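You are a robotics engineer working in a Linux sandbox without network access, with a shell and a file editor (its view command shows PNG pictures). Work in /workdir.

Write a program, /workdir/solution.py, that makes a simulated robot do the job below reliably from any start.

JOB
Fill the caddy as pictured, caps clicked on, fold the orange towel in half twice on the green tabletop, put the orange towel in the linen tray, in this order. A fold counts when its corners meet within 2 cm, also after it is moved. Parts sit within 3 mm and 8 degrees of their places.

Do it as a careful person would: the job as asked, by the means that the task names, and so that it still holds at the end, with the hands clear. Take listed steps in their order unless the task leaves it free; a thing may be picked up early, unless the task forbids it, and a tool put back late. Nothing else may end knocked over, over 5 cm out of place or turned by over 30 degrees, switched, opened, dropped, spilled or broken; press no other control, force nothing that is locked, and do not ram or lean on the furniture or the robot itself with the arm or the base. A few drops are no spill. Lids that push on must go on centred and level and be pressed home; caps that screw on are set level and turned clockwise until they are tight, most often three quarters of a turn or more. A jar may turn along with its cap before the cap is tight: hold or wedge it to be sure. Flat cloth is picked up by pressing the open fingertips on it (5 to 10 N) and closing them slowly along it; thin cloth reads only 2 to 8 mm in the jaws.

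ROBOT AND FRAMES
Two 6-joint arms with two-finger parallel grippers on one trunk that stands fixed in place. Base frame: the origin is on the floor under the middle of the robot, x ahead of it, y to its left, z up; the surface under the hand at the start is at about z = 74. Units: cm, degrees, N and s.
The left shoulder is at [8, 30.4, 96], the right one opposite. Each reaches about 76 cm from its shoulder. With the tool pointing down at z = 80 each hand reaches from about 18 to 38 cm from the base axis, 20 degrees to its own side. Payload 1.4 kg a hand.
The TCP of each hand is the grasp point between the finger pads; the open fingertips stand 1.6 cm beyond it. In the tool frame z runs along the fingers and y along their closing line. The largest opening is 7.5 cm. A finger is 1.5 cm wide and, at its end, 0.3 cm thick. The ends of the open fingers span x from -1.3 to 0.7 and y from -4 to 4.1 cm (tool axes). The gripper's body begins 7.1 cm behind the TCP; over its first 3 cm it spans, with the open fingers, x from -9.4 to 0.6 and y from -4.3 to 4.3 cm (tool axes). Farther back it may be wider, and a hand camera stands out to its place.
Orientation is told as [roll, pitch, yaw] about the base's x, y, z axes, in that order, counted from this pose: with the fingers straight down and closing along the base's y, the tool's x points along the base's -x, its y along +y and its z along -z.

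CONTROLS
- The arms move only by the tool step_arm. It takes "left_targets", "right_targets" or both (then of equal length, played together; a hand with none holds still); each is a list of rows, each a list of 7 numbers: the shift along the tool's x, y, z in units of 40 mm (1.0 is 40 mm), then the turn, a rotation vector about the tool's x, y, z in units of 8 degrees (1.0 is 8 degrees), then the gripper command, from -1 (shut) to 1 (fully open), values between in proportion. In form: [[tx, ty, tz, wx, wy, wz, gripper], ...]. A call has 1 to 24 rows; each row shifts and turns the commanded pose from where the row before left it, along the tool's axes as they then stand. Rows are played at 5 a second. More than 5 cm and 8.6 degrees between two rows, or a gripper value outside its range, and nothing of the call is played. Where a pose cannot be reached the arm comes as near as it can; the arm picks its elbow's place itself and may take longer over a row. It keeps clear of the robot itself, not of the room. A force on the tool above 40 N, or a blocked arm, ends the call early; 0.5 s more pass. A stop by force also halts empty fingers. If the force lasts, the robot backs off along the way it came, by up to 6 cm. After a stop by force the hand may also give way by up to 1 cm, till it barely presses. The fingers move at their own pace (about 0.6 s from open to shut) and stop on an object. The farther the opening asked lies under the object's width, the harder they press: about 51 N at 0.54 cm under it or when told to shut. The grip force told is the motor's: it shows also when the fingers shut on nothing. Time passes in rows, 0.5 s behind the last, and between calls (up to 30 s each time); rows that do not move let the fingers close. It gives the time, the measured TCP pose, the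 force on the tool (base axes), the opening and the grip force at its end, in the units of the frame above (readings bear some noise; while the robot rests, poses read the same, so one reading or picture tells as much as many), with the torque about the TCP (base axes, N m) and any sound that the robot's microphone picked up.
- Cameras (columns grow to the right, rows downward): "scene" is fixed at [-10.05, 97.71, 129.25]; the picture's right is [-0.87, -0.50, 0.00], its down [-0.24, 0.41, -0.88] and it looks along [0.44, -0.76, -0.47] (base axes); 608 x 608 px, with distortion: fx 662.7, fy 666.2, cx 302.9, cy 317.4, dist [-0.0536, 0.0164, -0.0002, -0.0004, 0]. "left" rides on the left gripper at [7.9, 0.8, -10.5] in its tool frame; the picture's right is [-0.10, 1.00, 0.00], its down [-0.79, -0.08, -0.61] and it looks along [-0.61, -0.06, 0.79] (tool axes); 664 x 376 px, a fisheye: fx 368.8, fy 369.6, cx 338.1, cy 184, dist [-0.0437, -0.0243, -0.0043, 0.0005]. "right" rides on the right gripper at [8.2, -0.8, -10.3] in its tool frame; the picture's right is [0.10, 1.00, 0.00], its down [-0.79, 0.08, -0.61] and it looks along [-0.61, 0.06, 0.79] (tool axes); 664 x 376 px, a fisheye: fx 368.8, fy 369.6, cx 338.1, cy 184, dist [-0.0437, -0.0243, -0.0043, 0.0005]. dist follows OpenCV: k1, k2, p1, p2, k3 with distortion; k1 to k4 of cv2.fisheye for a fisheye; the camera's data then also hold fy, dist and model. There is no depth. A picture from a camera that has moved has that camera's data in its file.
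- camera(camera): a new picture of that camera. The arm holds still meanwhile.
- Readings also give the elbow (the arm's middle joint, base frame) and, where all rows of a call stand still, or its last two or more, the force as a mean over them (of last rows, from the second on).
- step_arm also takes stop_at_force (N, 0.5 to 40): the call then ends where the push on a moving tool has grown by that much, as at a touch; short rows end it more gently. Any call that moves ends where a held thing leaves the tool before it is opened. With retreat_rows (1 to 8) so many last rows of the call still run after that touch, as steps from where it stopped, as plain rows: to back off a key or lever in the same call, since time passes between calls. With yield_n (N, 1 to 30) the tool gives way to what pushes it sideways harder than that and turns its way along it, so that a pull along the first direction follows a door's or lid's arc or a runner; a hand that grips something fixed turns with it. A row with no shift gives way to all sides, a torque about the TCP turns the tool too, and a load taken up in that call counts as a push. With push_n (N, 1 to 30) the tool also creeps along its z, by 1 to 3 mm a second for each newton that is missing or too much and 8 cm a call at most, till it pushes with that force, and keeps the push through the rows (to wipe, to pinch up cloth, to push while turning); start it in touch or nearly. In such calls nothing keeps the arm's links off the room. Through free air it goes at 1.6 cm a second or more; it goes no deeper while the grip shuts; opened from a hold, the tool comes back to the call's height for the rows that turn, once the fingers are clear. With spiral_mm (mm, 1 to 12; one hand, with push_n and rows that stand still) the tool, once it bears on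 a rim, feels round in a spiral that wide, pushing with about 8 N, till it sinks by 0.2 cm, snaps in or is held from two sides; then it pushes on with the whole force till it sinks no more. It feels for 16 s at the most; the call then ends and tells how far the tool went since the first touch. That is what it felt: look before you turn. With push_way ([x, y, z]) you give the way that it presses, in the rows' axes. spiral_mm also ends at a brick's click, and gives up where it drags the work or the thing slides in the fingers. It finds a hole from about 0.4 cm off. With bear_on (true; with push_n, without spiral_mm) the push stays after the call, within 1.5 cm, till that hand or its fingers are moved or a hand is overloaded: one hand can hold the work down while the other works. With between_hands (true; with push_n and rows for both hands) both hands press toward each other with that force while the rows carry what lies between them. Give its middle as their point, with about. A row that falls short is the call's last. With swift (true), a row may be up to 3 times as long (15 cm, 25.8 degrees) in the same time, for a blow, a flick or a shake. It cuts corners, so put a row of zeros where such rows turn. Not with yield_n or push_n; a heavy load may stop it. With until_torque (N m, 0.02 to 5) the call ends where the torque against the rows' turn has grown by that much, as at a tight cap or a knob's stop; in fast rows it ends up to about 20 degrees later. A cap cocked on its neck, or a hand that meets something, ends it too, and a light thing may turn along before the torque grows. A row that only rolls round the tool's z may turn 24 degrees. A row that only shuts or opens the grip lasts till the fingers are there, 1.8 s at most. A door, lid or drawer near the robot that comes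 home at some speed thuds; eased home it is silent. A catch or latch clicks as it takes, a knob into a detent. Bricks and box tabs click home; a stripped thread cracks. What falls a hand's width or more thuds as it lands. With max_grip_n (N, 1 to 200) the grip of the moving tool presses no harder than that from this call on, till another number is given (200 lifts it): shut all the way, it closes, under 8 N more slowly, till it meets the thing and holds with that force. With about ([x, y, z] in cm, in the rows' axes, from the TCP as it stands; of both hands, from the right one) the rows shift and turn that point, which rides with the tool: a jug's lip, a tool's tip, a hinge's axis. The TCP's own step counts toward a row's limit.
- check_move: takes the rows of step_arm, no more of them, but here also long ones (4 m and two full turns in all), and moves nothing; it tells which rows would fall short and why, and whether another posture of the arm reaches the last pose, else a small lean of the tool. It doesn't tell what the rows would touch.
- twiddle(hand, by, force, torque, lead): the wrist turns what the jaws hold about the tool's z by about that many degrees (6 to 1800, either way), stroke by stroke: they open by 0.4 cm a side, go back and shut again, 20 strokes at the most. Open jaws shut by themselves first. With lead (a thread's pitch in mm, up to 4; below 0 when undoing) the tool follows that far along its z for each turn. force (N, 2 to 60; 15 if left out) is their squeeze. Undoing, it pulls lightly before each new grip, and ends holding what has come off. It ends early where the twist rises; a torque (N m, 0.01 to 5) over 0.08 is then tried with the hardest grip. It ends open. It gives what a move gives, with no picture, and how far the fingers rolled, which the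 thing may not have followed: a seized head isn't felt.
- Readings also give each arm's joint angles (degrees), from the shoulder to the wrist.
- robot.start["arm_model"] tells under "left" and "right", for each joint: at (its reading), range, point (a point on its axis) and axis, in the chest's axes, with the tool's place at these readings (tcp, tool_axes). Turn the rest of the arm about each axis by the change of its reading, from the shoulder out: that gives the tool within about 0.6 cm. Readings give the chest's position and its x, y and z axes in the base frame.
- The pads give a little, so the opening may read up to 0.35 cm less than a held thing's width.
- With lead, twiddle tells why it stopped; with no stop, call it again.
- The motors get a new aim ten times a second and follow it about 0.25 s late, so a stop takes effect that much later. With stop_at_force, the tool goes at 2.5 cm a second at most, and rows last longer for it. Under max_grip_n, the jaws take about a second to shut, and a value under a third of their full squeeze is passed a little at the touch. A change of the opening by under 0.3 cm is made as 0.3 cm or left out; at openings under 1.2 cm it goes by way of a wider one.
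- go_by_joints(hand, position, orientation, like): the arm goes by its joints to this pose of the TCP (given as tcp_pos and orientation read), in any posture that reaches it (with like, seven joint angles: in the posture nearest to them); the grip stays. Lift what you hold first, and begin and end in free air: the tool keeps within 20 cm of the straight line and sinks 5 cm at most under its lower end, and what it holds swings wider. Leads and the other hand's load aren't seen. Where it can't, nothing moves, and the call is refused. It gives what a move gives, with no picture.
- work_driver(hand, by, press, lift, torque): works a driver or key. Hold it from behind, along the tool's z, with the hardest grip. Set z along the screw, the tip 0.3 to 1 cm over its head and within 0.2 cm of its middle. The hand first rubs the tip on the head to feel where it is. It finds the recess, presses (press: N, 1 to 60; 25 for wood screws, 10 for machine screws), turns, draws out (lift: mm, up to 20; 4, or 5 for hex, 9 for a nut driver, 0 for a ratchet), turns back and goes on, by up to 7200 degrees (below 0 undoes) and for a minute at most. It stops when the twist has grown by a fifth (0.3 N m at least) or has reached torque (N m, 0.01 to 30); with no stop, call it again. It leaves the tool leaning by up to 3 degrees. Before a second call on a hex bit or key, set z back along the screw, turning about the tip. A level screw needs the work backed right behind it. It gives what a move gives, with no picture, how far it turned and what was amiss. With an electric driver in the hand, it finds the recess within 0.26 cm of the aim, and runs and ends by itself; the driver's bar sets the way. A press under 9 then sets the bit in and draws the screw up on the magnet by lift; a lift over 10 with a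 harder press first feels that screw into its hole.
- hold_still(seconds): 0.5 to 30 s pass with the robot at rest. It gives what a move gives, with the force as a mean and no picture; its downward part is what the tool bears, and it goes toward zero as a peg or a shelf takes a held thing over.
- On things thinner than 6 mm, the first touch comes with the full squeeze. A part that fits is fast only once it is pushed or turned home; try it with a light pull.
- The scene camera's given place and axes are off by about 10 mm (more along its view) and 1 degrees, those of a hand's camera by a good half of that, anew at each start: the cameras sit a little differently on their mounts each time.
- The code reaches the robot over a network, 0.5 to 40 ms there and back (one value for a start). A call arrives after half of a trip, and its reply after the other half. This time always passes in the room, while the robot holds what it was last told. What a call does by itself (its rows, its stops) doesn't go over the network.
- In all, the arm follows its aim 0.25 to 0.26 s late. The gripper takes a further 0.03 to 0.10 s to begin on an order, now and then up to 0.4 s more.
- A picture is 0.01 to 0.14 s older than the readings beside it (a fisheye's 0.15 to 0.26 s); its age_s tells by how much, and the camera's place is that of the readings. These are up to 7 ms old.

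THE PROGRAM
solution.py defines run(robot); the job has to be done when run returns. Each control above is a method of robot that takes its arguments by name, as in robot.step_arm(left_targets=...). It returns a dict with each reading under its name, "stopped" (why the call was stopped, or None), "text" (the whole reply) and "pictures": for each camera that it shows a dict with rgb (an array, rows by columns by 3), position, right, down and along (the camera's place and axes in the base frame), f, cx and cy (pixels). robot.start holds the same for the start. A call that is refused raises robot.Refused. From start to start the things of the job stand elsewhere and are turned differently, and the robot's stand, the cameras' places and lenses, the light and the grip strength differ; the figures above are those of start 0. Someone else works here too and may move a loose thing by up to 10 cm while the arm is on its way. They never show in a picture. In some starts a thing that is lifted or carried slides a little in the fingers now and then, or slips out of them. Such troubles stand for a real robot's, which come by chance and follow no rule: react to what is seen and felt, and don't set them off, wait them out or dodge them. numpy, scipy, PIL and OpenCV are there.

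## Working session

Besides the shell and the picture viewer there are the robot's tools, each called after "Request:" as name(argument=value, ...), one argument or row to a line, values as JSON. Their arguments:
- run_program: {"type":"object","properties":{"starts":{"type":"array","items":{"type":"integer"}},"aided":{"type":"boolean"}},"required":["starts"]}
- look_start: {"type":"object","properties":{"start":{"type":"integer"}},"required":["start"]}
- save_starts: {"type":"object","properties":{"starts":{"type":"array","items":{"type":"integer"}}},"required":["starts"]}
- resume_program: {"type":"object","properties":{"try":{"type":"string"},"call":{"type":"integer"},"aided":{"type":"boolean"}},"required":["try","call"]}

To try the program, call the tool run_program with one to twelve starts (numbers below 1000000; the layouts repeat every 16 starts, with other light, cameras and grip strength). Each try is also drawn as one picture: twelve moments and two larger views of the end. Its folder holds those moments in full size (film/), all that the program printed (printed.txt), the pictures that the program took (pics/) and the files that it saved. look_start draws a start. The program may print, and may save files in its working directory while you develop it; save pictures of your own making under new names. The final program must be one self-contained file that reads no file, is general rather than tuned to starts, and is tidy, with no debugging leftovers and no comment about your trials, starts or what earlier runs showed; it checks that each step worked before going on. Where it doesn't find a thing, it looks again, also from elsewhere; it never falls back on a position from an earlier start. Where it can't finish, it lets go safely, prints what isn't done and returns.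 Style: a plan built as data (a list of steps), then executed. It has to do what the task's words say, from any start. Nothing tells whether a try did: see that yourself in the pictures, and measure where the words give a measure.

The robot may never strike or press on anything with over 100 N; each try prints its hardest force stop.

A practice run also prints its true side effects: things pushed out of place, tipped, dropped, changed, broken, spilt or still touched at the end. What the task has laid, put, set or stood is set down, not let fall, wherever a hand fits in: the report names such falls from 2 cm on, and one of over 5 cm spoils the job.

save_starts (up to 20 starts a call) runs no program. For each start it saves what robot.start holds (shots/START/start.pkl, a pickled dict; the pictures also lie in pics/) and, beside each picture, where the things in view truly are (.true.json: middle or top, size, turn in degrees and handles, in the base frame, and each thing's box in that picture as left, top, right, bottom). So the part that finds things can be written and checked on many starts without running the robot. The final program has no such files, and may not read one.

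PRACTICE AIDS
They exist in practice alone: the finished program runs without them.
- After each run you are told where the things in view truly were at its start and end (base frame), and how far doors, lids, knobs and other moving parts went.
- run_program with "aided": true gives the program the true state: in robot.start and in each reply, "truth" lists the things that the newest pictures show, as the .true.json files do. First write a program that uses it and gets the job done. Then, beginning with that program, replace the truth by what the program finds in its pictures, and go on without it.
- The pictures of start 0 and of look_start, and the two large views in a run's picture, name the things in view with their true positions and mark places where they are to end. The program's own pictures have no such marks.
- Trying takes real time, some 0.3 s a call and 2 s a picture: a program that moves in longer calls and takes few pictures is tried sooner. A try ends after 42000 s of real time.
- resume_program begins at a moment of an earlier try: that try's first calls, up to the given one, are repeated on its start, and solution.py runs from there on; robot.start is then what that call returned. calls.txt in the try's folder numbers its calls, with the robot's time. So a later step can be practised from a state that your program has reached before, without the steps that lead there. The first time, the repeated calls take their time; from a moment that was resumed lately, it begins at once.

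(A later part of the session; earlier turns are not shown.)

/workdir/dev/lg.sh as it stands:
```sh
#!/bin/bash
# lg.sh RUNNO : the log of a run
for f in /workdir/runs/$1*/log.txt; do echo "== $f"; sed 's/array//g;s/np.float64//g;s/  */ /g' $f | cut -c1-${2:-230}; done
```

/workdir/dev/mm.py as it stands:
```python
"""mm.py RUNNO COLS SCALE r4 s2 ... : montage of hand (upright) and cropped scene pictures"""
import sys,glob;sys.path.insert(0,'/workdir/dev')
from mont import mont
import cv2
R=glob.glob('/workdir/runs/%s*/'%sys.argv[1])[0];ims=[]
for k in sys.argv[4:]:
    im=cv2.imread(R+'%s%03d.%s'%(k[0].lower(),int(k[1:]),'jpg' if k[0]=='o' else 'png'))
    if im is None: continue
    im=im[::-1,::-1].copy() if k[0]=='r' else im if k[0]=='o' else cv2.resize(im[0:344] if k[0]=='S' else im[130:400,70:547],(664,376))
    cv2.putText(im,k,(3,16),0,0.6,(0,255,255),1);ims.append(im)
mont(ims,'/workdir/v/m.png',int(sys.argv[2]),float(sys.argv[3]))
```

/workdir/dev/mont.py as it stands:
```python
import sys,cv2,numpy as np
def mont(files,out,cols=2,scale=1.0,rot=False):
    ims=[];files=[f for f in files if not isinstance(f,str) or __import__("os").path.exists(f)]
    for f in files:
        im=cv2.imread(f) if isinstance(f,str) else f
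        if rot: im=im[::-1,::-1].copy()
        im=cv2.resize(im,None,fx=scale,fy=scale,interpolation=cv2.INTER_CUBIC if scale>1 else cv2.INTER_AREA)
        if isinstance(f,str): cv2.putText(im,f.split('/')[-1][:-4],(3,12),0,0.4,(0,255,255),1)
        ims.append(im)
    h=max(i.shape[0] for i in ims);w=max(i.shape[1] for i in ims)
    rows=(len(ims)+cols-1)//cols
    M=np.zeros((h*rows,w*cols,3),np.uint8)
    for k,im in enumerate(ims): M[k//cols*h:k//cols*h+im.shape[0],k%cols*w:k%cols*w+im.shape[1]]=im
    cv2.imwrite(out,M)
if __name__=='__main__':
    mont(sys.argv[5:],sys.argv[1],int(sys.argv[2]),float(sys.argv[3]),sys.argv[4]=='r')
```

Request:
resume_program(
  try="046_start5",
  call=179,
  aided=true,
)

```text
start 5: the program ran to its end; ended at 334 s after 24 calls; force stops 0; side effects: none; picture: runs/047_start5/film.png
truly, at the start (base frame, cm): shampoo bottle middle [40.8, 48.7, 79.1], turned -102.0 degrees; shower gel bottle middle [39.7, 38.6, 79.1], turned -61.0 degrees; conditioner bottle middle [42.8, 18.5, 79.1], turned 176.0 degrees; tooth mug middle [32.6, 51.9, 77.5], turned 15.0 degrees; guest soap middle [33.6, 62.7, 75.1], turned -150.0 degrees; small nail brush middle [26.9, 22.4, 75.2], turned -50.0 degrees; shower coin middle [42.4, 28.9, 75.8], turned -113.0 degrees; blue bottle cap middle [49.3, 56.6, 75.0], turned 50.0 degrees; green bottle cap middle [35.4, 31.1, 75.0], turned 165.0 degrees; pink bottle cap middle [29.6, 39.9, 75.0], turned 172.0 degrees; orange towel middle [50.1, -6.4, 76.1], its own corners [[49.3, -0.8, 74.2], [58.5, -14.3, 74.3], [51.1, -19.2, 75.3], [43.6, 4.9, 74.3]], 26% lying open; green tabletop top [57.0, 4.0, 74.0], turned 90.0 degrees; kit basket top [39.9, -37.8, 74.4], turned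 -92.0 degrees; token holder middle [42.6, 28.8, 74.7], turned -113.0 degrees; linen tray middle [39.9, -37.8, 76.2], turned -92.0 degrees
truly, at the end (base frame, cm): shampoo bottle middle [40.8, 48.7, 79.1], turned -102.0 degrees; shower gel bottle middle [39.7, 38.6, 79.1], turned -61.0 degrees; conditioner bottle middle [42.8, 18.5, 79.1], turned 176.0 degrees; tooth mug middle [32.6, 51.9, 77.5], turned 15.0 degrees; guest soap middle [33.6, 62.7, 75.1], turned -150.0 degrees; small nail brush middle [26.9, 22.4, 75.2], turned -50.0 degrees; shower coin middle [42.4, 28.9, 75.8], turned -113.0 degrees; blue bottle cap middle [49.3, 56.6, 75.0], turned 50.0 degrees; green bottle cap middle [35.4, 31.1, 75.0], turned 165.0 degrees; pink bottle cap middle [29.6, 39.9, 75.0], turned 172.0 degrees; orange towel middle [38.1, -39.7, 77.0], its own corners [[30.0, -43.9, 74.8], [27.7, -42.8, 74.7], [26.7, -43.3, 76.1], [26.4, -41.1, 76.9]], 18% lying open; green tabletop top [57.0, 4.0, 74.0], turned 90.0 degrees; linen tray middle [39.9, -37.8, 76.2], turned -92.0 degrees; token holder middle [42.6, 28.8, 74.7], turned -113.0 degrees; shower caddy middle [55.0, 41.5, 75.7], turned -90.0 degrees
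```

```bash
cd /workdir && dev/lg.sh 047 300; python3 dev/mm.py 047 4 0.6 r0 r1 s0 s1 s2 r2 s4 r3 2>/dev/null
```

```text
== /workdir/runs/047_start5/log.txt
 [-1 c0] resumed 046_start5 8 0.014142135623734417
 [-1 c0] APART 1.9995687201879713
 [-1 c0] Pinch(point=([39.2 , -0.73, 74. ]), out=([-0.99, -0.1 , -0. ]), opening=7.5, yaw=-84, pitch=25, layers=3.4)
 [0 c183] pinched [('right', ([39.2 , -0.73]), -84, 25, 1.06)] [1.1]
 [1 c188] 37.4 2.7 76.1 | 36.0 2.8 75.4 | 36.0 2.5 76.6 | 36.7 3.3 79.2 sides 1.6 1.2 2.8 3.2 open 0.24 L 26.9 29.9 96.6 7.49 R 38.7 -0.6 76.0 1.06
 [1 c188] s0 hang 41.0 -8.8 106.5 | 39.7 -9.1 105.9 | 39.8 -8.9 107.1 | 40.2 -7.1 109.3 sides 1.5 1.2 2.9 3.4 open 0.12 L 26.9 29.9 96.6 7.49 R 42.0 -12.4 107.4 1.03
 [1 c188] [ 38.7 -39.37 -4.33]
 [1 c188] s1 over 52.1 -33.5 106.2 | 52.0 -34.8 106.5 | 51.6 -34.4 107.1 | 48.9 -32.2 107.9 sides 1.3 0.8 3.6 3.8 open 0.11 L 26.9 29.9 96.6 7.49 R 52.3 -35.0 108.0 0.99
 [1 c188] s2 38.0 -37.2 89.1 | 37.9 -38.2 89.2 | 37.9 -38.0 90.3 | 35.9 -36.0 92.4 sides 1.0 1.1 3.5 4.1 open 0.12 L 26.9 29.9 96.6 7.49 R 38.6 -38.2 90.4 0.99
 [1 c188] s3 29.7 -42.1 75.3 | 28.6 -41.2 75.7 | 28.3 -40.8 76.7 | 26.3 -38.6 78.6 sides 1.5 1.1 3.5 5.9 open 0.17 L 26.9 29.9 96.6 7.49 R 28.8 -40.7 76.9 0.99
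 [2 c198] s4 free 30.0 -43.9 74.8 | 27.7 -42.8 74.7 | 26.7 -43.3 76.1 | 26.4 -41.1 76.9 sides 2.6 1.8 2.4 5.0 open 0.18 L 26.9 29.9 96.6 7.49 R 28.1 -44.5 79.9 7.49
```

View /workdir/v/m.png

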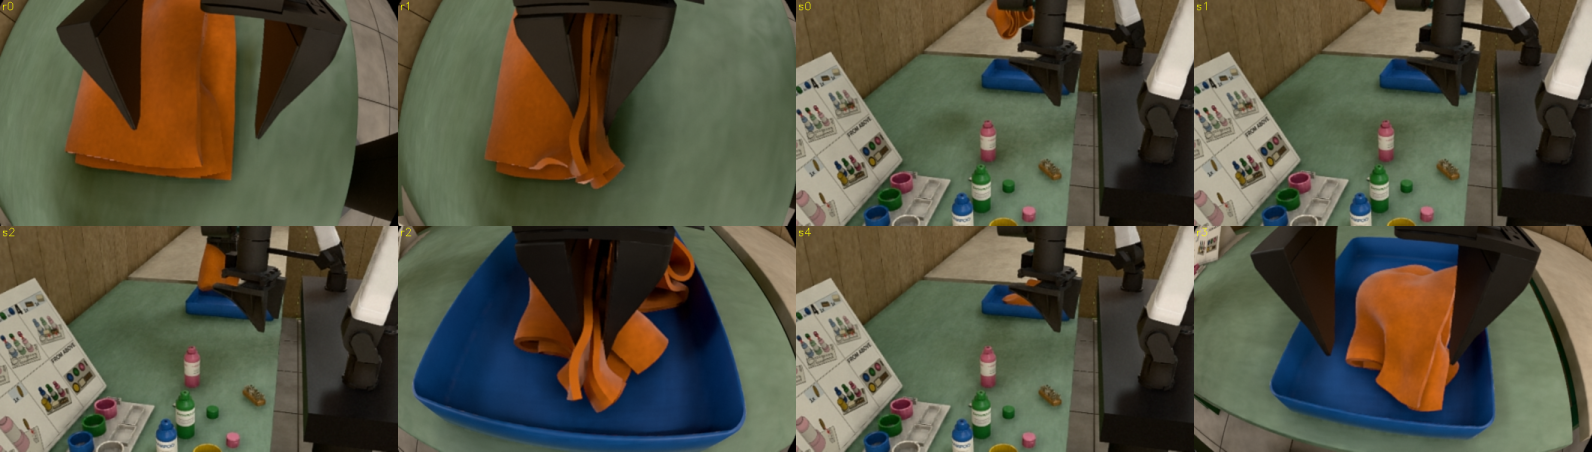

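```bash
cd /workdir; wc -l src/*.py dev/*.py | tail -70; cat src/75_hands.py
```

```text
    10 dev/a8.py
     9 dev/a9.py
    13 dev/b1.py
    18 dev/b2.py
    25 dev/b3.py
    16 dev/b4.py
    71 dev/base0.py
     6 dev/c1.py
     3 dev/c2.py
    16 dev/c3.py
    18 dev/c4.py
    25 dev/c5.py
     5 dev/c6.py
     9 dev/c7.py
     9 dev/callno.py
     9 dev/d1.py
     6 dev/d2.py
     8 dev/d3.py
    40 dev/dbg.py
    24 dev/e1.py
    13 dev/e10.py
    11 dev/e11.py
    18 dev/e12.py
    37 dev/e13.py
    19 dev/e14.py
    19 dev/e15.py
    25 dev/e16.py
    43 dev/e17.py
    19 dev/e18.py
    53 dev/e19.py
    28 dev/e2.py
    13 dev/e20.py
    10 dev/e21.py
    20 dev/e22.py
    13 dev/e23.py
    10 dev/e24.py
    13 dev/e25.py
    15 dev/e26.py
    35 dev/e3.py
    14 dev/e4.py
    26 dev/e5.py
    36 dev/e6.py
    21 dev/e7.py
    25 dev/e8.py
    23 dev/e9.py
     9 dev/ed.py
     6 dev/f1.py
    18 dev/f2.py
    10 dev/f3.py
    19 dev/f4.py
     8 dev/f5.py
    13 dev/g1.py
    12 dev/g2.py
     6 dev/g3.py
     8 dev/h1.py
    40 dev/lab2.py
    29 dev/lay.py
    11 dev/mm.py
    16 dev/mont.py
    10 dev/reach.py
    11 dev/res.py
    65 dev/rig0.py
    23 dev/rp.py
    79 dev/sfm.py
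    12 dev/side.py
    20 dev/sum.py
    40 dev/tdbg.py
   151 dev/tw.py
    44 dev/vt.py
  3755 total
# ---------------------------------------------------------------- hands on cloth

TIP = vec(-0.12, 0.0, 1.65)
PRESS = 6.0
STANDBY = {"left": (27, 30, 98, 0, -20), "right": (28, -36, 98, 0, 10)}

# A pinch: where the finger on the cloth stands, the way to the other finger, how far off that one starts,
# the hand's yaw and pitch, and the number of layers to take.
Pinch = namedtuple("Pinch", "point out opening yaw pitch layers")


def level(point, z=TABLE_Z):
    return vec(point[0], point[1], z)


def hand_at(tip, yaw, roll=0.0, pitch=0.0):
    """The hand with its fingertips at a point, rolled about a level line along its yaw."""
    R = tool_axes(roll, 0, yaw) @ TOOL_DOWN @ tool_axes(0, pitch, 0)
    return pose(vec(*tip) - R @ TIP, R)


def tip_of(arm):
    return apply(arm.pose(), TIP)


def leant_out(arm, T, margin=3.0):
    """A pose leant about the fingertips, away from the shoulder, as far as the arm needs to reach it."""
    tip = T @ pose(TIP)
    axis = cross(unit((tip[:3, 3] - arm.kin.points[0]) * (1, 1, 0)), UP)
    for lean in (*range(0, 80, 2), *range(-2, -30, -2)):
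        leant = nudged(tip, np.r_[0, 0, 0, math.radians(lean) * axis]) @ pose(-TIP)
        if arm.reaches(leant, margin=margin):
            return leant
    raise Trouble(f"the {arm.name} hand cannot reach {tip[:3, 3].round(1)}")


class Hands:
    """Moves the two hands past each other, and pinches up cloth."""

    def __init__(self, rig, scene):
        self.rig, self.scene = rig, scene

    def other(self, arm):
        return self.rig.left if arm is self.rig.right else self.rig.right

    def steer(self, goals, step=2.5, **options):
        """Take the fingertips on straight lines through lists of poses."""
        poses = {arm: [arm.pose()] for arm in goals}
        for ends in zip(*goals.values()):
            ends = {arm: leant_out(arm, T, 2.0) for arm, T in zip(goals, ends)}
            count = max(steps_between(poses[arm][-1], T, step) for arm, T in ends.items())
            for arm, T in ends.items():
                A, B = poses[arm][-1] @ pose(TIP), T @ pose(TIP)
                poses[arm] += [leant_out(arm, blend(A, B, (i + 1) / count) @ pose(-TIP), 0.5) for i in range(count)]
        paths = {arm: arm.along(poses[arm][1:]) for arm in goals}
        arm = next(iter(goals))
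        theirs = paths.get(self.other(arm), itertools.repeat(None))
        gap = min(apart(arm, T, self.other(arm), q) for T, q in zip(poses[arm][1:], theirs))
        if gap < 2:
            note("APART", gap)
        if gap < 0:
            raise Trouble("the hands would meet")
        self.rig.play(paths, **options)

    def stand_by(self, arm):
        self.rig.travel(arm, station(*STANDBY[arm.name]), 93.0, WIDEST)

    @staticmethod
    def pinching(pinch, width):
        """The hand in a pinch, at a width of its jaws. It is rolled so that the outer finger is on the table."""
        side = np.sign(heading(pinch.yaw + 90) @ pinch.out)
        slope = 0.44 * pinch.layers / max(width, 4.4)
        middle = pinch.point + (pinch.out * math.sqrt(1 - slope ** 2) + UP * slope) * width / 2
        return hand_at(middle, pinch.yaw, -side * math.degrees(math.asin(slope)), pinch.pitch)

    def plan(self, arm, point, out, opening, yaws=None, pitch=-15, layers=1):
        """The most comfortable pinch that the hand has room for, or None."""
        yaws = sorted((wrap(bearing(out) + turn) for turn in (90, -90)), key=lambda yaw: abs(yaw - facing(arm, point))) if yaws is None else yaws
        for yaw, lean in itertools.product(yaws, (0, -5, -10, 5, -15, 10, -20, 15, -25, 20, -30, 25, 30, 35, 40)):
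            pinch = Pinch(level(point), out, opening, yaw, pitch + lean, layers)
            wide, shut = self.pinching(pinch, opening), self.pinching(pinch, 0.0)
            poses = wide, shut, shifted(wide, 4 * UP)
            if (arm.reaches(*poses) and clearance(self.scene, wide, opening) > 0.7
                    and min(apart(arm, T, self.other(arm)) for T in poses) > 1.0):
                return pinch
        return None

    def hover(self, arm, pinch, height):
        """Come in from the hand's own side, to a height above a pinch."""
        T = shifted(self.pinching(pinch, pinch.opening), height * UP)
        aside = unit((tip_of(arm) - T[:3, 3]) * (1, 1, 0)) * min(5.0, norm((tip_of(arm) - T[:3, 3])[:2]))
        self.steer({arm: [shifted(T, aside + 3 * UP), T]}, 3.0, opening=pinch.opening, rest=2)

    def pinch(self, pinches):
        """Pin the cloth with one finger and sweep its edge up with the other. Returns whether all hands hold."""
        rig = self.rig
        rig.play({arm: arm.line(self.pinching(pinch, pinch.opening), 0.7) for arm, pinch in pinches.items()})
        rig.play({arm: [arm.goal] * 2 for arm in pinches}, push=-PRESS * UP, rest=1, max_grip_n=200)
        for _ in range(4):
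            opening = max(arm.opening for arm in pinches)
            shares = np.linspace(1, 0, 2 + int(opening / 0.45))[1:]
            try:
                rig.play({arm: arm.along([self.pinching(pinch, share * arm.opening) for share in shares])
                          for arm, pinch in pinches.items()}, 0.0, -PRESS * UP, rest=2)
                break
            except Stopped:
                for arm in pinches:
                    note("STOP", arm.name, arm.force, arm.width, tip_of(arm))
                    arm.adrift, arm.opening = False, arm.width
        w = [arm.width for arm in pinches]
        rig.play({arm: [arm.goal] + arm.line(shifted(self.pinching(pinch, 0.0), 2 * UP), 0.7, arm.goal)
                  for arm, pinch in pinches.items()}, rest=1)
        note("pinched", [(arm.name, pinch.point[:2], round(pinch.yaw), pinch.pitch, arm.width) for arm, pinch in pinches.items()], w)
        return all(map(self.holds, pinches))

    def let_go(self, pinches):
        """Open as the pinches were shut, so that the inner fingers stay put and the edges fall flat. Then rise."""
        widths = np.linspace(0, WIDEST, 11)[1:]
        self.rig.play({arm: arm.along([leant_out(arm, self.pinching(pinch, width), 0.5) for width in widths])
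                       for arm, pinch in pinches.items()}, widths[-1], rest=4)
        self.steer({arm: [shifted(arm.pose(), 3 * UP)] for arm in pinches}, 1.0, rest=2)

    @staticmethod
    def holds(arm):
        return arm.opening < 0.1 and 0.12 < arm.width < 3.5
```

```bash
cd /workdir; cat src/10_geometry.py src/20_arm.py
```

```text
import copy
import functools
import itertools
import math
from collections import namedtuple

import cv2
import numpy as np
from scipy import ndimage
from scipy.optimize import lsq_linear
from scipy.spatial import ConvexHull
from scipy.spatial.distance import cdist
from scipy.spatial.transform import Rotation

TABLE_Z = 74.0
UP = np.array([0.0, 0.0, 1.0])
HANDS = ("left", "right")
TOOL_DOWN = np.diag([-1.0, 1.0, -1.0])


class Trouble(Exception):
    """A step did not work out."""


class Stopped(Trouble):
    """The robot ended a move early."""


# ---------------------------------------------------------------- geometry

def vec(*values):
    return np.array(values, float)


def unit(v):
    return v / np.maximum(np.linalg.norm(v, axis=-1, keepdims=True), 1e-9)


def norm(v):
    return float(np.linalg.norm(v))


def cross(a, b):
    return a[..., [1, 2, 0]] * b[..., [2, 0, 1]] - a[..., [2, 0, 1]] * b[..., [1, 2, 0]]


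def squared(R):
    return Rotation.from_matrix(R).as_matrix()


def rot(rotvec):
    return cv2.Rodrigues(np.asarray(rotvec, float))[0]


def rotvec(R):
    return Rotation.from_matrix(R).as_rotvec()


def wrap(angle, period=360.0):
    return (angle + period / 2) % period - period / 2


def bearing(v):
    return math.degrees(math.atan2(v[1], v[0]))


def heading(degrees):
    return vec(math.cos(math.radians(degrees)), math.sin(math.radians(degrees)), 0.0)


def turn_z(degrees):
    return rot(UP * math.radians(degrees))


def tool_axes(roll=0.0, pitch=0.0, yaw=0.0):
    return Rotation.from_euler("xyz", [roll, pitch, yaw], degrees=True).as_matrix() @ TOOL_DOWN


def tool_angles(R):
    return Rotation.from_matrix(R @ TOOL_DOWN.T).as_euler("xyz", degrees=True)


def pose(position=(0, 0, 0), R=None):
    T = np.eye(4)
    T[:3, 3] = position
    if R is not None:
        T[:3, :3] = R
    return T


def inverse(T):
    return pose(-T[:3, :3].T @ T[:3, 3], T[:3, :3].T)


def apply(T, points):
    return np.asarray(points, float) @ T[:3, :3].T + T[:3, 3]


def shifted(T, shift):
    return pose(T[:3, 3] + shift, T[:3, :3])


def nudged(T, step):
    """T after a shift and a turn about its origin, both in the outer frame."""
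    return pose(T[:3, 3] + step[:3], rot(step[3:]) @ T[:3, :3])


def difference(A, B):
    """The step that takes pose B to pose A."""
    return np.r_[A[:3, 3] - B[:3, 3], rotvec(A[:3, :3] @ B[:3, :3].T)]


def blend(A, B, share):
    return nudged(A, share * difference(B, A))


def steps_between(A, B, step):
    gap = difference(B, A)
    return max(1, math.ceil(norm(gap[:3]) / step), math.ceil(math.degrees(norm(gap[3:])) / min(6.5, 3 * step)))


def lattice(x, y, z, spacing=1.2):
    axes = [np.linspace(low, high, 1 + math.ceil((high - low) / spacing)) for low, high in (x, y, z)]
    return np.stack(np.meshgrid(*axes), axis=-1).reshape(-1, 3)


def camera_pose(picture):
    return pose(picture["position"], squared(np.array([picture["right"], picture["down"], picture["along"]]).T))


def tilt_of(T):
    return math.degrees(math.acos(np.clip(T[2, 2], -1, 1)))



# ---------------------------------------------------------------- arms

WIDEST = 7.5
PAD = vec(-0.12, 0.0, 0.9)
HAND_BODY = np.vstack([lattice((-10, 1), (-4.3, 4.3), (-6.8, -6.8)), lattice((-10, 1), (-4.3, 4.3), (-9, -9), 2.2),
                       lattice((-7, -1), (-2.9, 2.9), (-20, -11), 3), lattice((7.8, 10.6), (-2, 2), (-13, -10.2), 1.5),
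                       lattice((0, 8), (-1, 1), (-12.5, -12.5), 2), lattice((-8, 1), (-6.2, 6.2), (-7.1, -7.1), 3.1)])


def from_trunk(points):
    """How far points keep from the platform and the columns that the arms stand on."""
    x, y, z = points[:, 0], np.abs(points[:, 1]), points[:, 2]
    platform = np.linalg.norm(np.maximum([x - 15.5, y - 45, z - 85], 0), axis=0)
    column = np.maximum(np.hypot(x - 7, y - 30.4) - 5.2, z - 104)
    return min(platform.min(), column.min())


class Kinematics:
    """One arm's joints as the robot describes them."""

    JOINTS = [0, 1, 3, 4, 5, 6]
    STRAIGHTEST = 19.0

    def __init__(self, model, chest):
        self.zero = np.array(model["at"])[self.JOINTS]
        self.limits = np.array(model["range"], float)[self.JOINTS]
        self.limits[2, 0] = self.STRAIGHTEST
        self.points = np.array(model["point"])[self.JOINTS] + chest
        self.axes = unit(np.array(model["axis"])[self.JOINTS])
        self.tool = pose(np.array(model["tcp"]) + chest, squared(np.array(model["tool_axes"]).T))

    def chain(self, q):
        """The tool's pose, and each joint's point and axis."""
        R, t = np.eye(3), np.zeros(3)
        points, axes = np.empty((6, 3)), np.empty((6, 3))
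        for i in range(6):
            points[i], axes[i] = R @ self.points[i] + t, R @ self.axes[i]
            R = R @ rot(self.axes[i] * math.radians(q[i] - self.zero[i]))
            t = points[i] - R @ self.points[i]
        return pose(t, R) @ self.tool, points, axes

    def forward(self, q):
        return self.chain(q)[0]

    def levers(self, q, point):
        """How a point riding with the tool moves, in cm for each radian of each joint."""
        T, points, axes = self.chain(q)
        return cross(axes, apply(T, point) - points).T

    def weight_torques(self, q):
        """Roughly what the arm's own weight puts on each joint, in N m."""
        T, points, axes = self.chain(q)
        middles = np.array([points[0], (points[1] + points[2]) / 2, (points[2] + points[3]) / 2,
                            (points[3] + points[4]) / 2, points[5], apply(T, (-4, 0, -9))])
        weights = np.triu(np.tile(vec(0, 12, 10, 4.5, 4, 7), (6, 1)))
        arms = weights @ middles - weights.sum(axis=1, keepdims=True) * points
        return np.einsum("ij,ij->i", cross(arms, -UP), axes) / 100

    def solve(self, T, near, margin=0.0):
        """Joint angles for a tool pose, or None where it is out of reach."""
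        low, high = self.limits[:, 0] + margin, self.limits[:, 1] - margin
        low[2] += 2 * margin
        q = np.clip(np.array(near, float), low, high)
        for _ in range(30):
            now, points, axes = self.chain(q)
            miss = np.r_[T[:3, 3] - now[:3, 3], 20 * cv2.Rodrigues(T[:3, :3] @ now[:3, :3].T)[0].ravel()]
            if norm(miss) < 0.004:
                return q
            J = np.vstack([cross(axes, now[:3, 3] - points).T, 20 * axes.T])
            step = np.degrees(np.linalg.solve(J.T @ J + 0.3 * np.eye(6), J.T @ miss))
            moved = np.clip(q + step * min(1.0, 30 / np.abs(step).max()), low, high)
            if np.abs(moved - q).max() < 1e-3 + 0.05 * min(np.abs(step).max(), 30):
                break
            q = moved
        return None


class Arm:
    """An arm's readings and commands, and how its true pose differs from them.

    errors holds the camera's slip on its mount (6), the joints' offsets (6), their flex under
    weight (3) and further offsets that hold only near the present posture (6).
    """

    ERRORS = np.r_[np.zeros(12), 0.04, 0.06, 0.45, np.zeros(6)]
    SPREADS = vec(0.6, 0.5, 0.6, 0.6, 0.6, 0.6, 0.7, 1.2, 1.2, 2.2, 2.2, 2.2, 0.06, 0.1, 0.25,
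                  0.15, 0.15, 0.2, 0.4, 0.4, 0.4)
    SLACK = vec(0.14, 0.08, 0.05, 0, 0.03, 0)
    STIFFNESS = vec(80, 80, 80, 10.5, 10.5, 10.5)
    WORTH_TURNING = vec(0.5, 1.3, 0.9, 0.5, 0.12, 1.5)

    def __init__(self, name, start):
        self.name, self.side = name, 1 if name == "left" else -1
        self.kin = Kinematics(start["arm_model"][name], vec(*start["chest position"]))
        self.errors = self.ERRORS.copy()
        self.lag = np.outer([-1, 0, 1], [0.2, 0.8, 0.55, 0.45, 0.3, 0.35])
        self.read(start)
        self.mount = inverse(self.kin.forward(self.q)) @ camera_pose(start["pictures"][name])
        self.opening, self.travelled, self.adrift = WIDEST, 0.0, True
        self.restart(self.q)

    def restart(self, aim):
        self.aim, self.goal = aim.copy(), aim.copy()
        self.way, self.lead, self.push = np.zeros(6, int), np.zeros(6), np.zeros(3)

    def read(self, reply):
        coarse = np.array(reply[f"{self.name}_joint angles"])[Kinematics.JOINTS]
        told = pose(reply[f"{self.name}_tcp_pos"], tool_axes(*reply[f"{self.name}_orientation"]))
        fine = self.kin.solve(told, coarse, -5)
        self.q = coarse if fine is None else fine
        self.width, self.force = reply[f"{self.name}_width"], vec(*reply[f"{self.name}_force"])

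    def bend(self, q, errors):
        return errors[6:12] + errors[15:] + np.r_[0, errors[12:15], errors[14], 0] * self.kin.weight_torques(q)

    def pose_at(self, q, errors=None):
        return self.kin.forward(q + self.bend(q, self.errors if errors is None else errors))

    def pose(self, errors=None):
        """Where the tool truly is."""
        return self.pose_at(self.here, errors)

    @property
    def here(self):
        return self.q - self.SLACK * self.way

    def camera(self, errors=None):
        errors = self.errors if errors is None else errors
        return self.pose(errors) @ nudged(np.eye(4), np.r_[errors[:3], np.radians(errors[3:6])]) @ self.mount

    def joints_for(self, T, near=None, margin=0.0):
        """The readings at which the tool is truly at T, or None."""
        if near is None:
            turn = bearing(T[:3, 3] - self.kin.points[0])
            lean = math.atan2(T[:3, 2] @ heading(turn), -T[2, 2])
            yaw = bearing(-rot(lean * cross(UP, heading(turn))) @ T[:3, 0])
            near = vec(-self.side * turn, 20, 85, 70 - math.degrees(lean), 90, self.side * wrap(yaw - turn))
        true = self.kin.solve(T, near, -5)
        if true is None:
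            return None
        q = true - self.bend(true - self.bend(true, self.errors), self.errors)
        inside = (q >= self.kin.limits[:, 0] + margin).all() and (q <= self.kin.limits[:, 1] - margin).all()
        return q if inside and q[2] >= Kinematics.STRAIGHTEST + 4 * margin else None

    def reaches(self, *poses, margin=2.5):
        for T in poses:
            q = self.joints_for(T, margin=margin)
            if q is None or from_trunk(apply(self.kin.forward(q), HAND_BODY)) < 0.5:
                return False
        return True

    def along(self, poses, start=None):
        """Joint angles for a run of poses."""
        path = [self.here if start is None else start]
        for T in poses:
            path.append(self.joints_for(T, path[-1], -1.0))
            if path[-1] is None:
                raise Trouble(f"the {self.name} hand cannot reach {T[:3, 3].round(1)}")
        return path[1:]

    def line(self, T, step=3.0, start=None):
        """A straight path to T, from here or from the end of another path."""
        first = self.pose() if start is None else self.pose_at(start)
        count = steps_between(first, T, step)
        return self.along([blend(first, T, (i + 1) / count) for i in range(count)], start)

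    def swing(self, T, start=None):
        """A path to T on which all joints turn evenly."""
        start = self.here if start is None else start
        end = self.joints_for(T)
        if end is None:
            raise Trouble(f"the {self.name} hand cannot reach {T[:3, 3].round(1)}")
        count = max(steps_between(self.pose_at(start), T, 3.6), math.ceil(np.abs(end - start).max() / 9))
        return [start + (end - start) * (i + 1) / count for i in range(count)]

    def creep(self, T, point, step):
        """A short path that brings a point of the tool to its place at T.

        A joint that turns back jumps, so none does for a small gain: the tool leans a little instead.
        """
        start, goal = self.here, self.along([T])[0]
        need = goal - start
        held = (need * self.way < 0) & (np.abs(need) < self.WORTH_TURNING)
        low, high = np.where(held & (self.way > 0), -1e-4, -60.0), np.where(held & (self.way < 0), 1e-4, 60.0)
        _, _, axes = self.kin.chain(goal)
        J = np.vstack([self.kin.levers(goal, point) * [[1], [1], [0.6]], 3.0 * axes.T])
        change = lsq_linear(J, J @ need, (low, high)).x
        change[(change * self.way < 0) & (np.abs(change) < 0.12)] = 0
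        count = steps_between(self.pose(), T, step)
        return [start + change * (i + 1) / count for i in range(count)]

    def aims(self, path, push):
        """Where to aim the joints along a path: ahead by their friction, and by their spring for a push."""
        aims, before, aim = [], self.here, self.aim
        for q, pushing in zip(path, np.linspace(self.push, push, len(path) + 1)[1:]):
            moving = np.abs(q - before) > 0.025
            way = np.where(moving, np.sign(q - before), self.way).astype(int)
            self.lead = np.where(way == self.way, self.lead, self.lag[way + 1, range(6)])
            spring = np.degrees(pushing @ self.kin.levers(q, PAD) / 100 / self.STIFFNESS)
            wanted = q + self.SLACK * way + self.lead + spring
            aim = wanted if pushing.any() or self.push.any() else np.where(moving, wanted, aim)
            aims.append(np.clip(aim, self.kin.limits[:, 0] + 0.3, self.kin.limits[:, 1] - 0.3))
            self.way, self.push, self.goal, before = way, pushing, q, np.where(moving, q, before)
        return aims

    def astray(self):
        """Whether the tool stands far from where it was sent."""
        gap = difference(self.kin.forward(self.goal), self.kin.forward(self.q))
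        return norm(gap[:3]) > 4.0 or math.degrees(norm(gap[3:])) > 14

    def rows_needed(self, old, new):
        for parts in itertools.count(1):
            poses = [self.kin.forward(q) for q in np.linspace(old, new, parts + 1)]
            gaps = [difference(b, a) for a, b in zip(poses, poses[1:])]
            if all(norm(gap[:3]) < 4.6 and math.degrees(norm(gap[3:])) < 8.0 for gap in gaps):
                return parts

    def row(self, aim, opening):
        step = difference(inverse(self.kin.forward(self.aim)) @ self.kin.forward(aim), np.eye(4))
        self.aim, self.opening = aim, opening
        return np.r_[step[:3] / 4, np.degrees(step[3:]) / 8, np.clip(2 * opening / WIDEST - 1, -1, 1)].tolist()

    def learn_lag(self, moved):
        """Note how far each joint has stayed behind its aim."""
        seen, usual = self.aim - self.q, self.lag[self.way + 1, range(6)]
        self.lead = np.clip(seen, usual - 0.9, usual + 0.9)
        for joint in np.flatnonzero((np.abs(moved) > 1.5) & (self.way != 0)):
            self.lag[self.way[joint] + 1, joint] += 0.12 * (self.lead[joint] - usual[joint])


class Rig:
    """Moves the robot."""

    def __init__(self, robot):
        self.robot, self.heard = robot, ""
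        self.arms = self.left, self.right = [Arm(name, robot.start) for name in HANDS]

    def take(self, reply):
        self.heard += str(reply.get("heard") or "")
        for arm in self.arms:
            before = arm.q
            arm.read(reply)
            arm.travelled += norm(arm.q - before)

    def settle(self, arm):
        """In free air, give an arm whose aim is unknown a known one again, about where it stands."""
        for shift in ((0, 0, 0), (0, 0, 2), (-3, 0, 0), (2, 0, -1)):
            T = shifted(arm.kin.forward(arm.q), shift)
            aim = arm.kin.solve(T, arm.q, 0.3)
            if aim is None or not arm.adrift:
                continue
            try:
                reply = self.robot.go_by_joints(hand=arm.name, position=T[:3, 3].tolist(),
                                                orientation=tool_angles(T[:3, :3]).tolist(),
                                                like=np.insert(aim, 2, 0.0).tolist())
            except self.robot.Refused as refusal:
                note("refused", refusal)
                continue
            self.take(reply)
            arm.adrift = bool(reply["stopped"])
            arm.restart(arm.q if arm.adrift else aim)

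    def send(self, rows, **options):
        """Play each arm's rows. After an early stop the arms are aimed at where they stand."""
        count = len(next(iter(rows.values())))
        for first in range(0, count, 24):
            reply = self.robot.step_arm(**{f"{arm.name}_targets": rows[arm][first:first + 24] for arm in rows}, **options)
            self.take(reply)
            astray = "out of reach" in reply["text"] or (first + 24 >= count and any(arm.astray() for arm in rows))
            if astray:
                note("ASTRAY", [line for line in reply["text"].splitlines() if "reach" in line], [arm.aim - arm.q for arm in rows])
            if reply["stopped"] or astray:
                for arm in rows:
                    arm.restart(arm.q)
                    arm.adrift = True
                raise Stopped(reply["stopped"] or "the arm did not follow")

    def play(self, paths, opening=None, push=(0, 0, 0), rest=0, **options):
        """Run the arms along their paths, while the jaws go to an opening and the push grows to a force."""
        count = max(len(path) for path in paths.values())
        began = {arm: arm.q for arm in paths}
        plans = {}
        for arm, path in paths.items():
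            aims = arm.aims(list(path) + [path[-1]] * (count - len(path)), vec(*push))
            openings = np.linspace(arm.opening, arm.opening if opening is None else opening, count + 1)[1:]
            plans[arm] = list(zip(aims, openings))
        rows = {arm: [] for arm in paths}
        for i in range(count + rest):
            steps = {arm: (arm.aim, *plan[min(i, count - 1)]) for arm, plan in plans.items()}
            parts = max(arm.rows_needed(old, aim) for arm, (old, aim, _) in steps.items())
            for arm, (old, aim, width) in steps.items():
                rows[arm] += [arm.row(old + (aim - old) * (k + 1) / parts, width) for k in range(parts)]
        self.send(rows, **options)
        for arm in paths:
            if not arm.push.any():
                arm.learn_lag(arm.q - began[arm])

    def move(self, arm, T, step=3.0, **options):
        self.play({arm: arm.line(T, step)}, **options)

    def set_jaws(self, arms, opening, rows=1, rest=1, **options):
        """Open or shut the jaws with the aims left as they are."""
        widths = {arm: [*np.linspace(arm.opening, opening, rows + 1)[1:], *[opening] * rest] for arm in arms}
        self.send({arm: [arm.row(arm.aim, width) for width in widths[arm]] for arm in arms}, **options)

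    def creep(self, arm, T, point=PAD, step=0.4, **options):
        self.play({arm: arm.creep(T, point, step)}, **options)

    def trim(self, arm, T, point=PAD, within=0.1, tries=2):
        """Work off what friction has left of the way to T."""
        for _ in range(tries):
            if norm((apply(T, point) - apply(arm.pose(), point)) * (1, 1, 0.4)) > within:
                self.creep(arm, T, point)

    def rise(self, arm, level):
        """Lift the hand to a level, straight up at first."""
        now = arm.pose()
        if now[2, 3] < level - 0.5:
            path = arm.line(self.raised(arm, now, min(level, now[2, 3] + 5)), 2.0)
            self.play({arm: path + arm.line(self.raised(arm, now, level), 3.0, path[-1])})
        self.settle(arm)

    def travel(self, arm, T, level=90.0, opening=None, rest=2):
        """Go to T with the TCP no lower than the level on the way across."""
        if arm.adrift:
            self.rise(arm, level)
        now, path = arm.pose(), []
        if now[2, 3] < level - 0.5:
            path = arm.line(self.raised(arm, now, level))
        over = self.raised(arm, T, level)
        path += arm.swing(over, path[-1] if path else None)
        if over[2, 3] > T[2, 3]:
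            path += arm.line(T, 2.5, path[-1])
        self.play({arm: path}, opening, rest=rest)

    @staticmethod
    def raised(arm, T, level):
        """A pose that the arm reaches straight above T, drawn in and leant if need be."""
        high = shifted(T, max(0.0, level - T[2, 3]) * UP)
        outward = unit((T[:3, 3] - arm.kin.points[0]) * (1, 1, 0))
        for lean in range(0, 40, 4):
            leant = nudged(high, np.r_[0, 0, 0, math.radians(lean) * cross(outward, UP)])
            if arm.reaches(leant, margin=2.0):
                return leant
        return high
```

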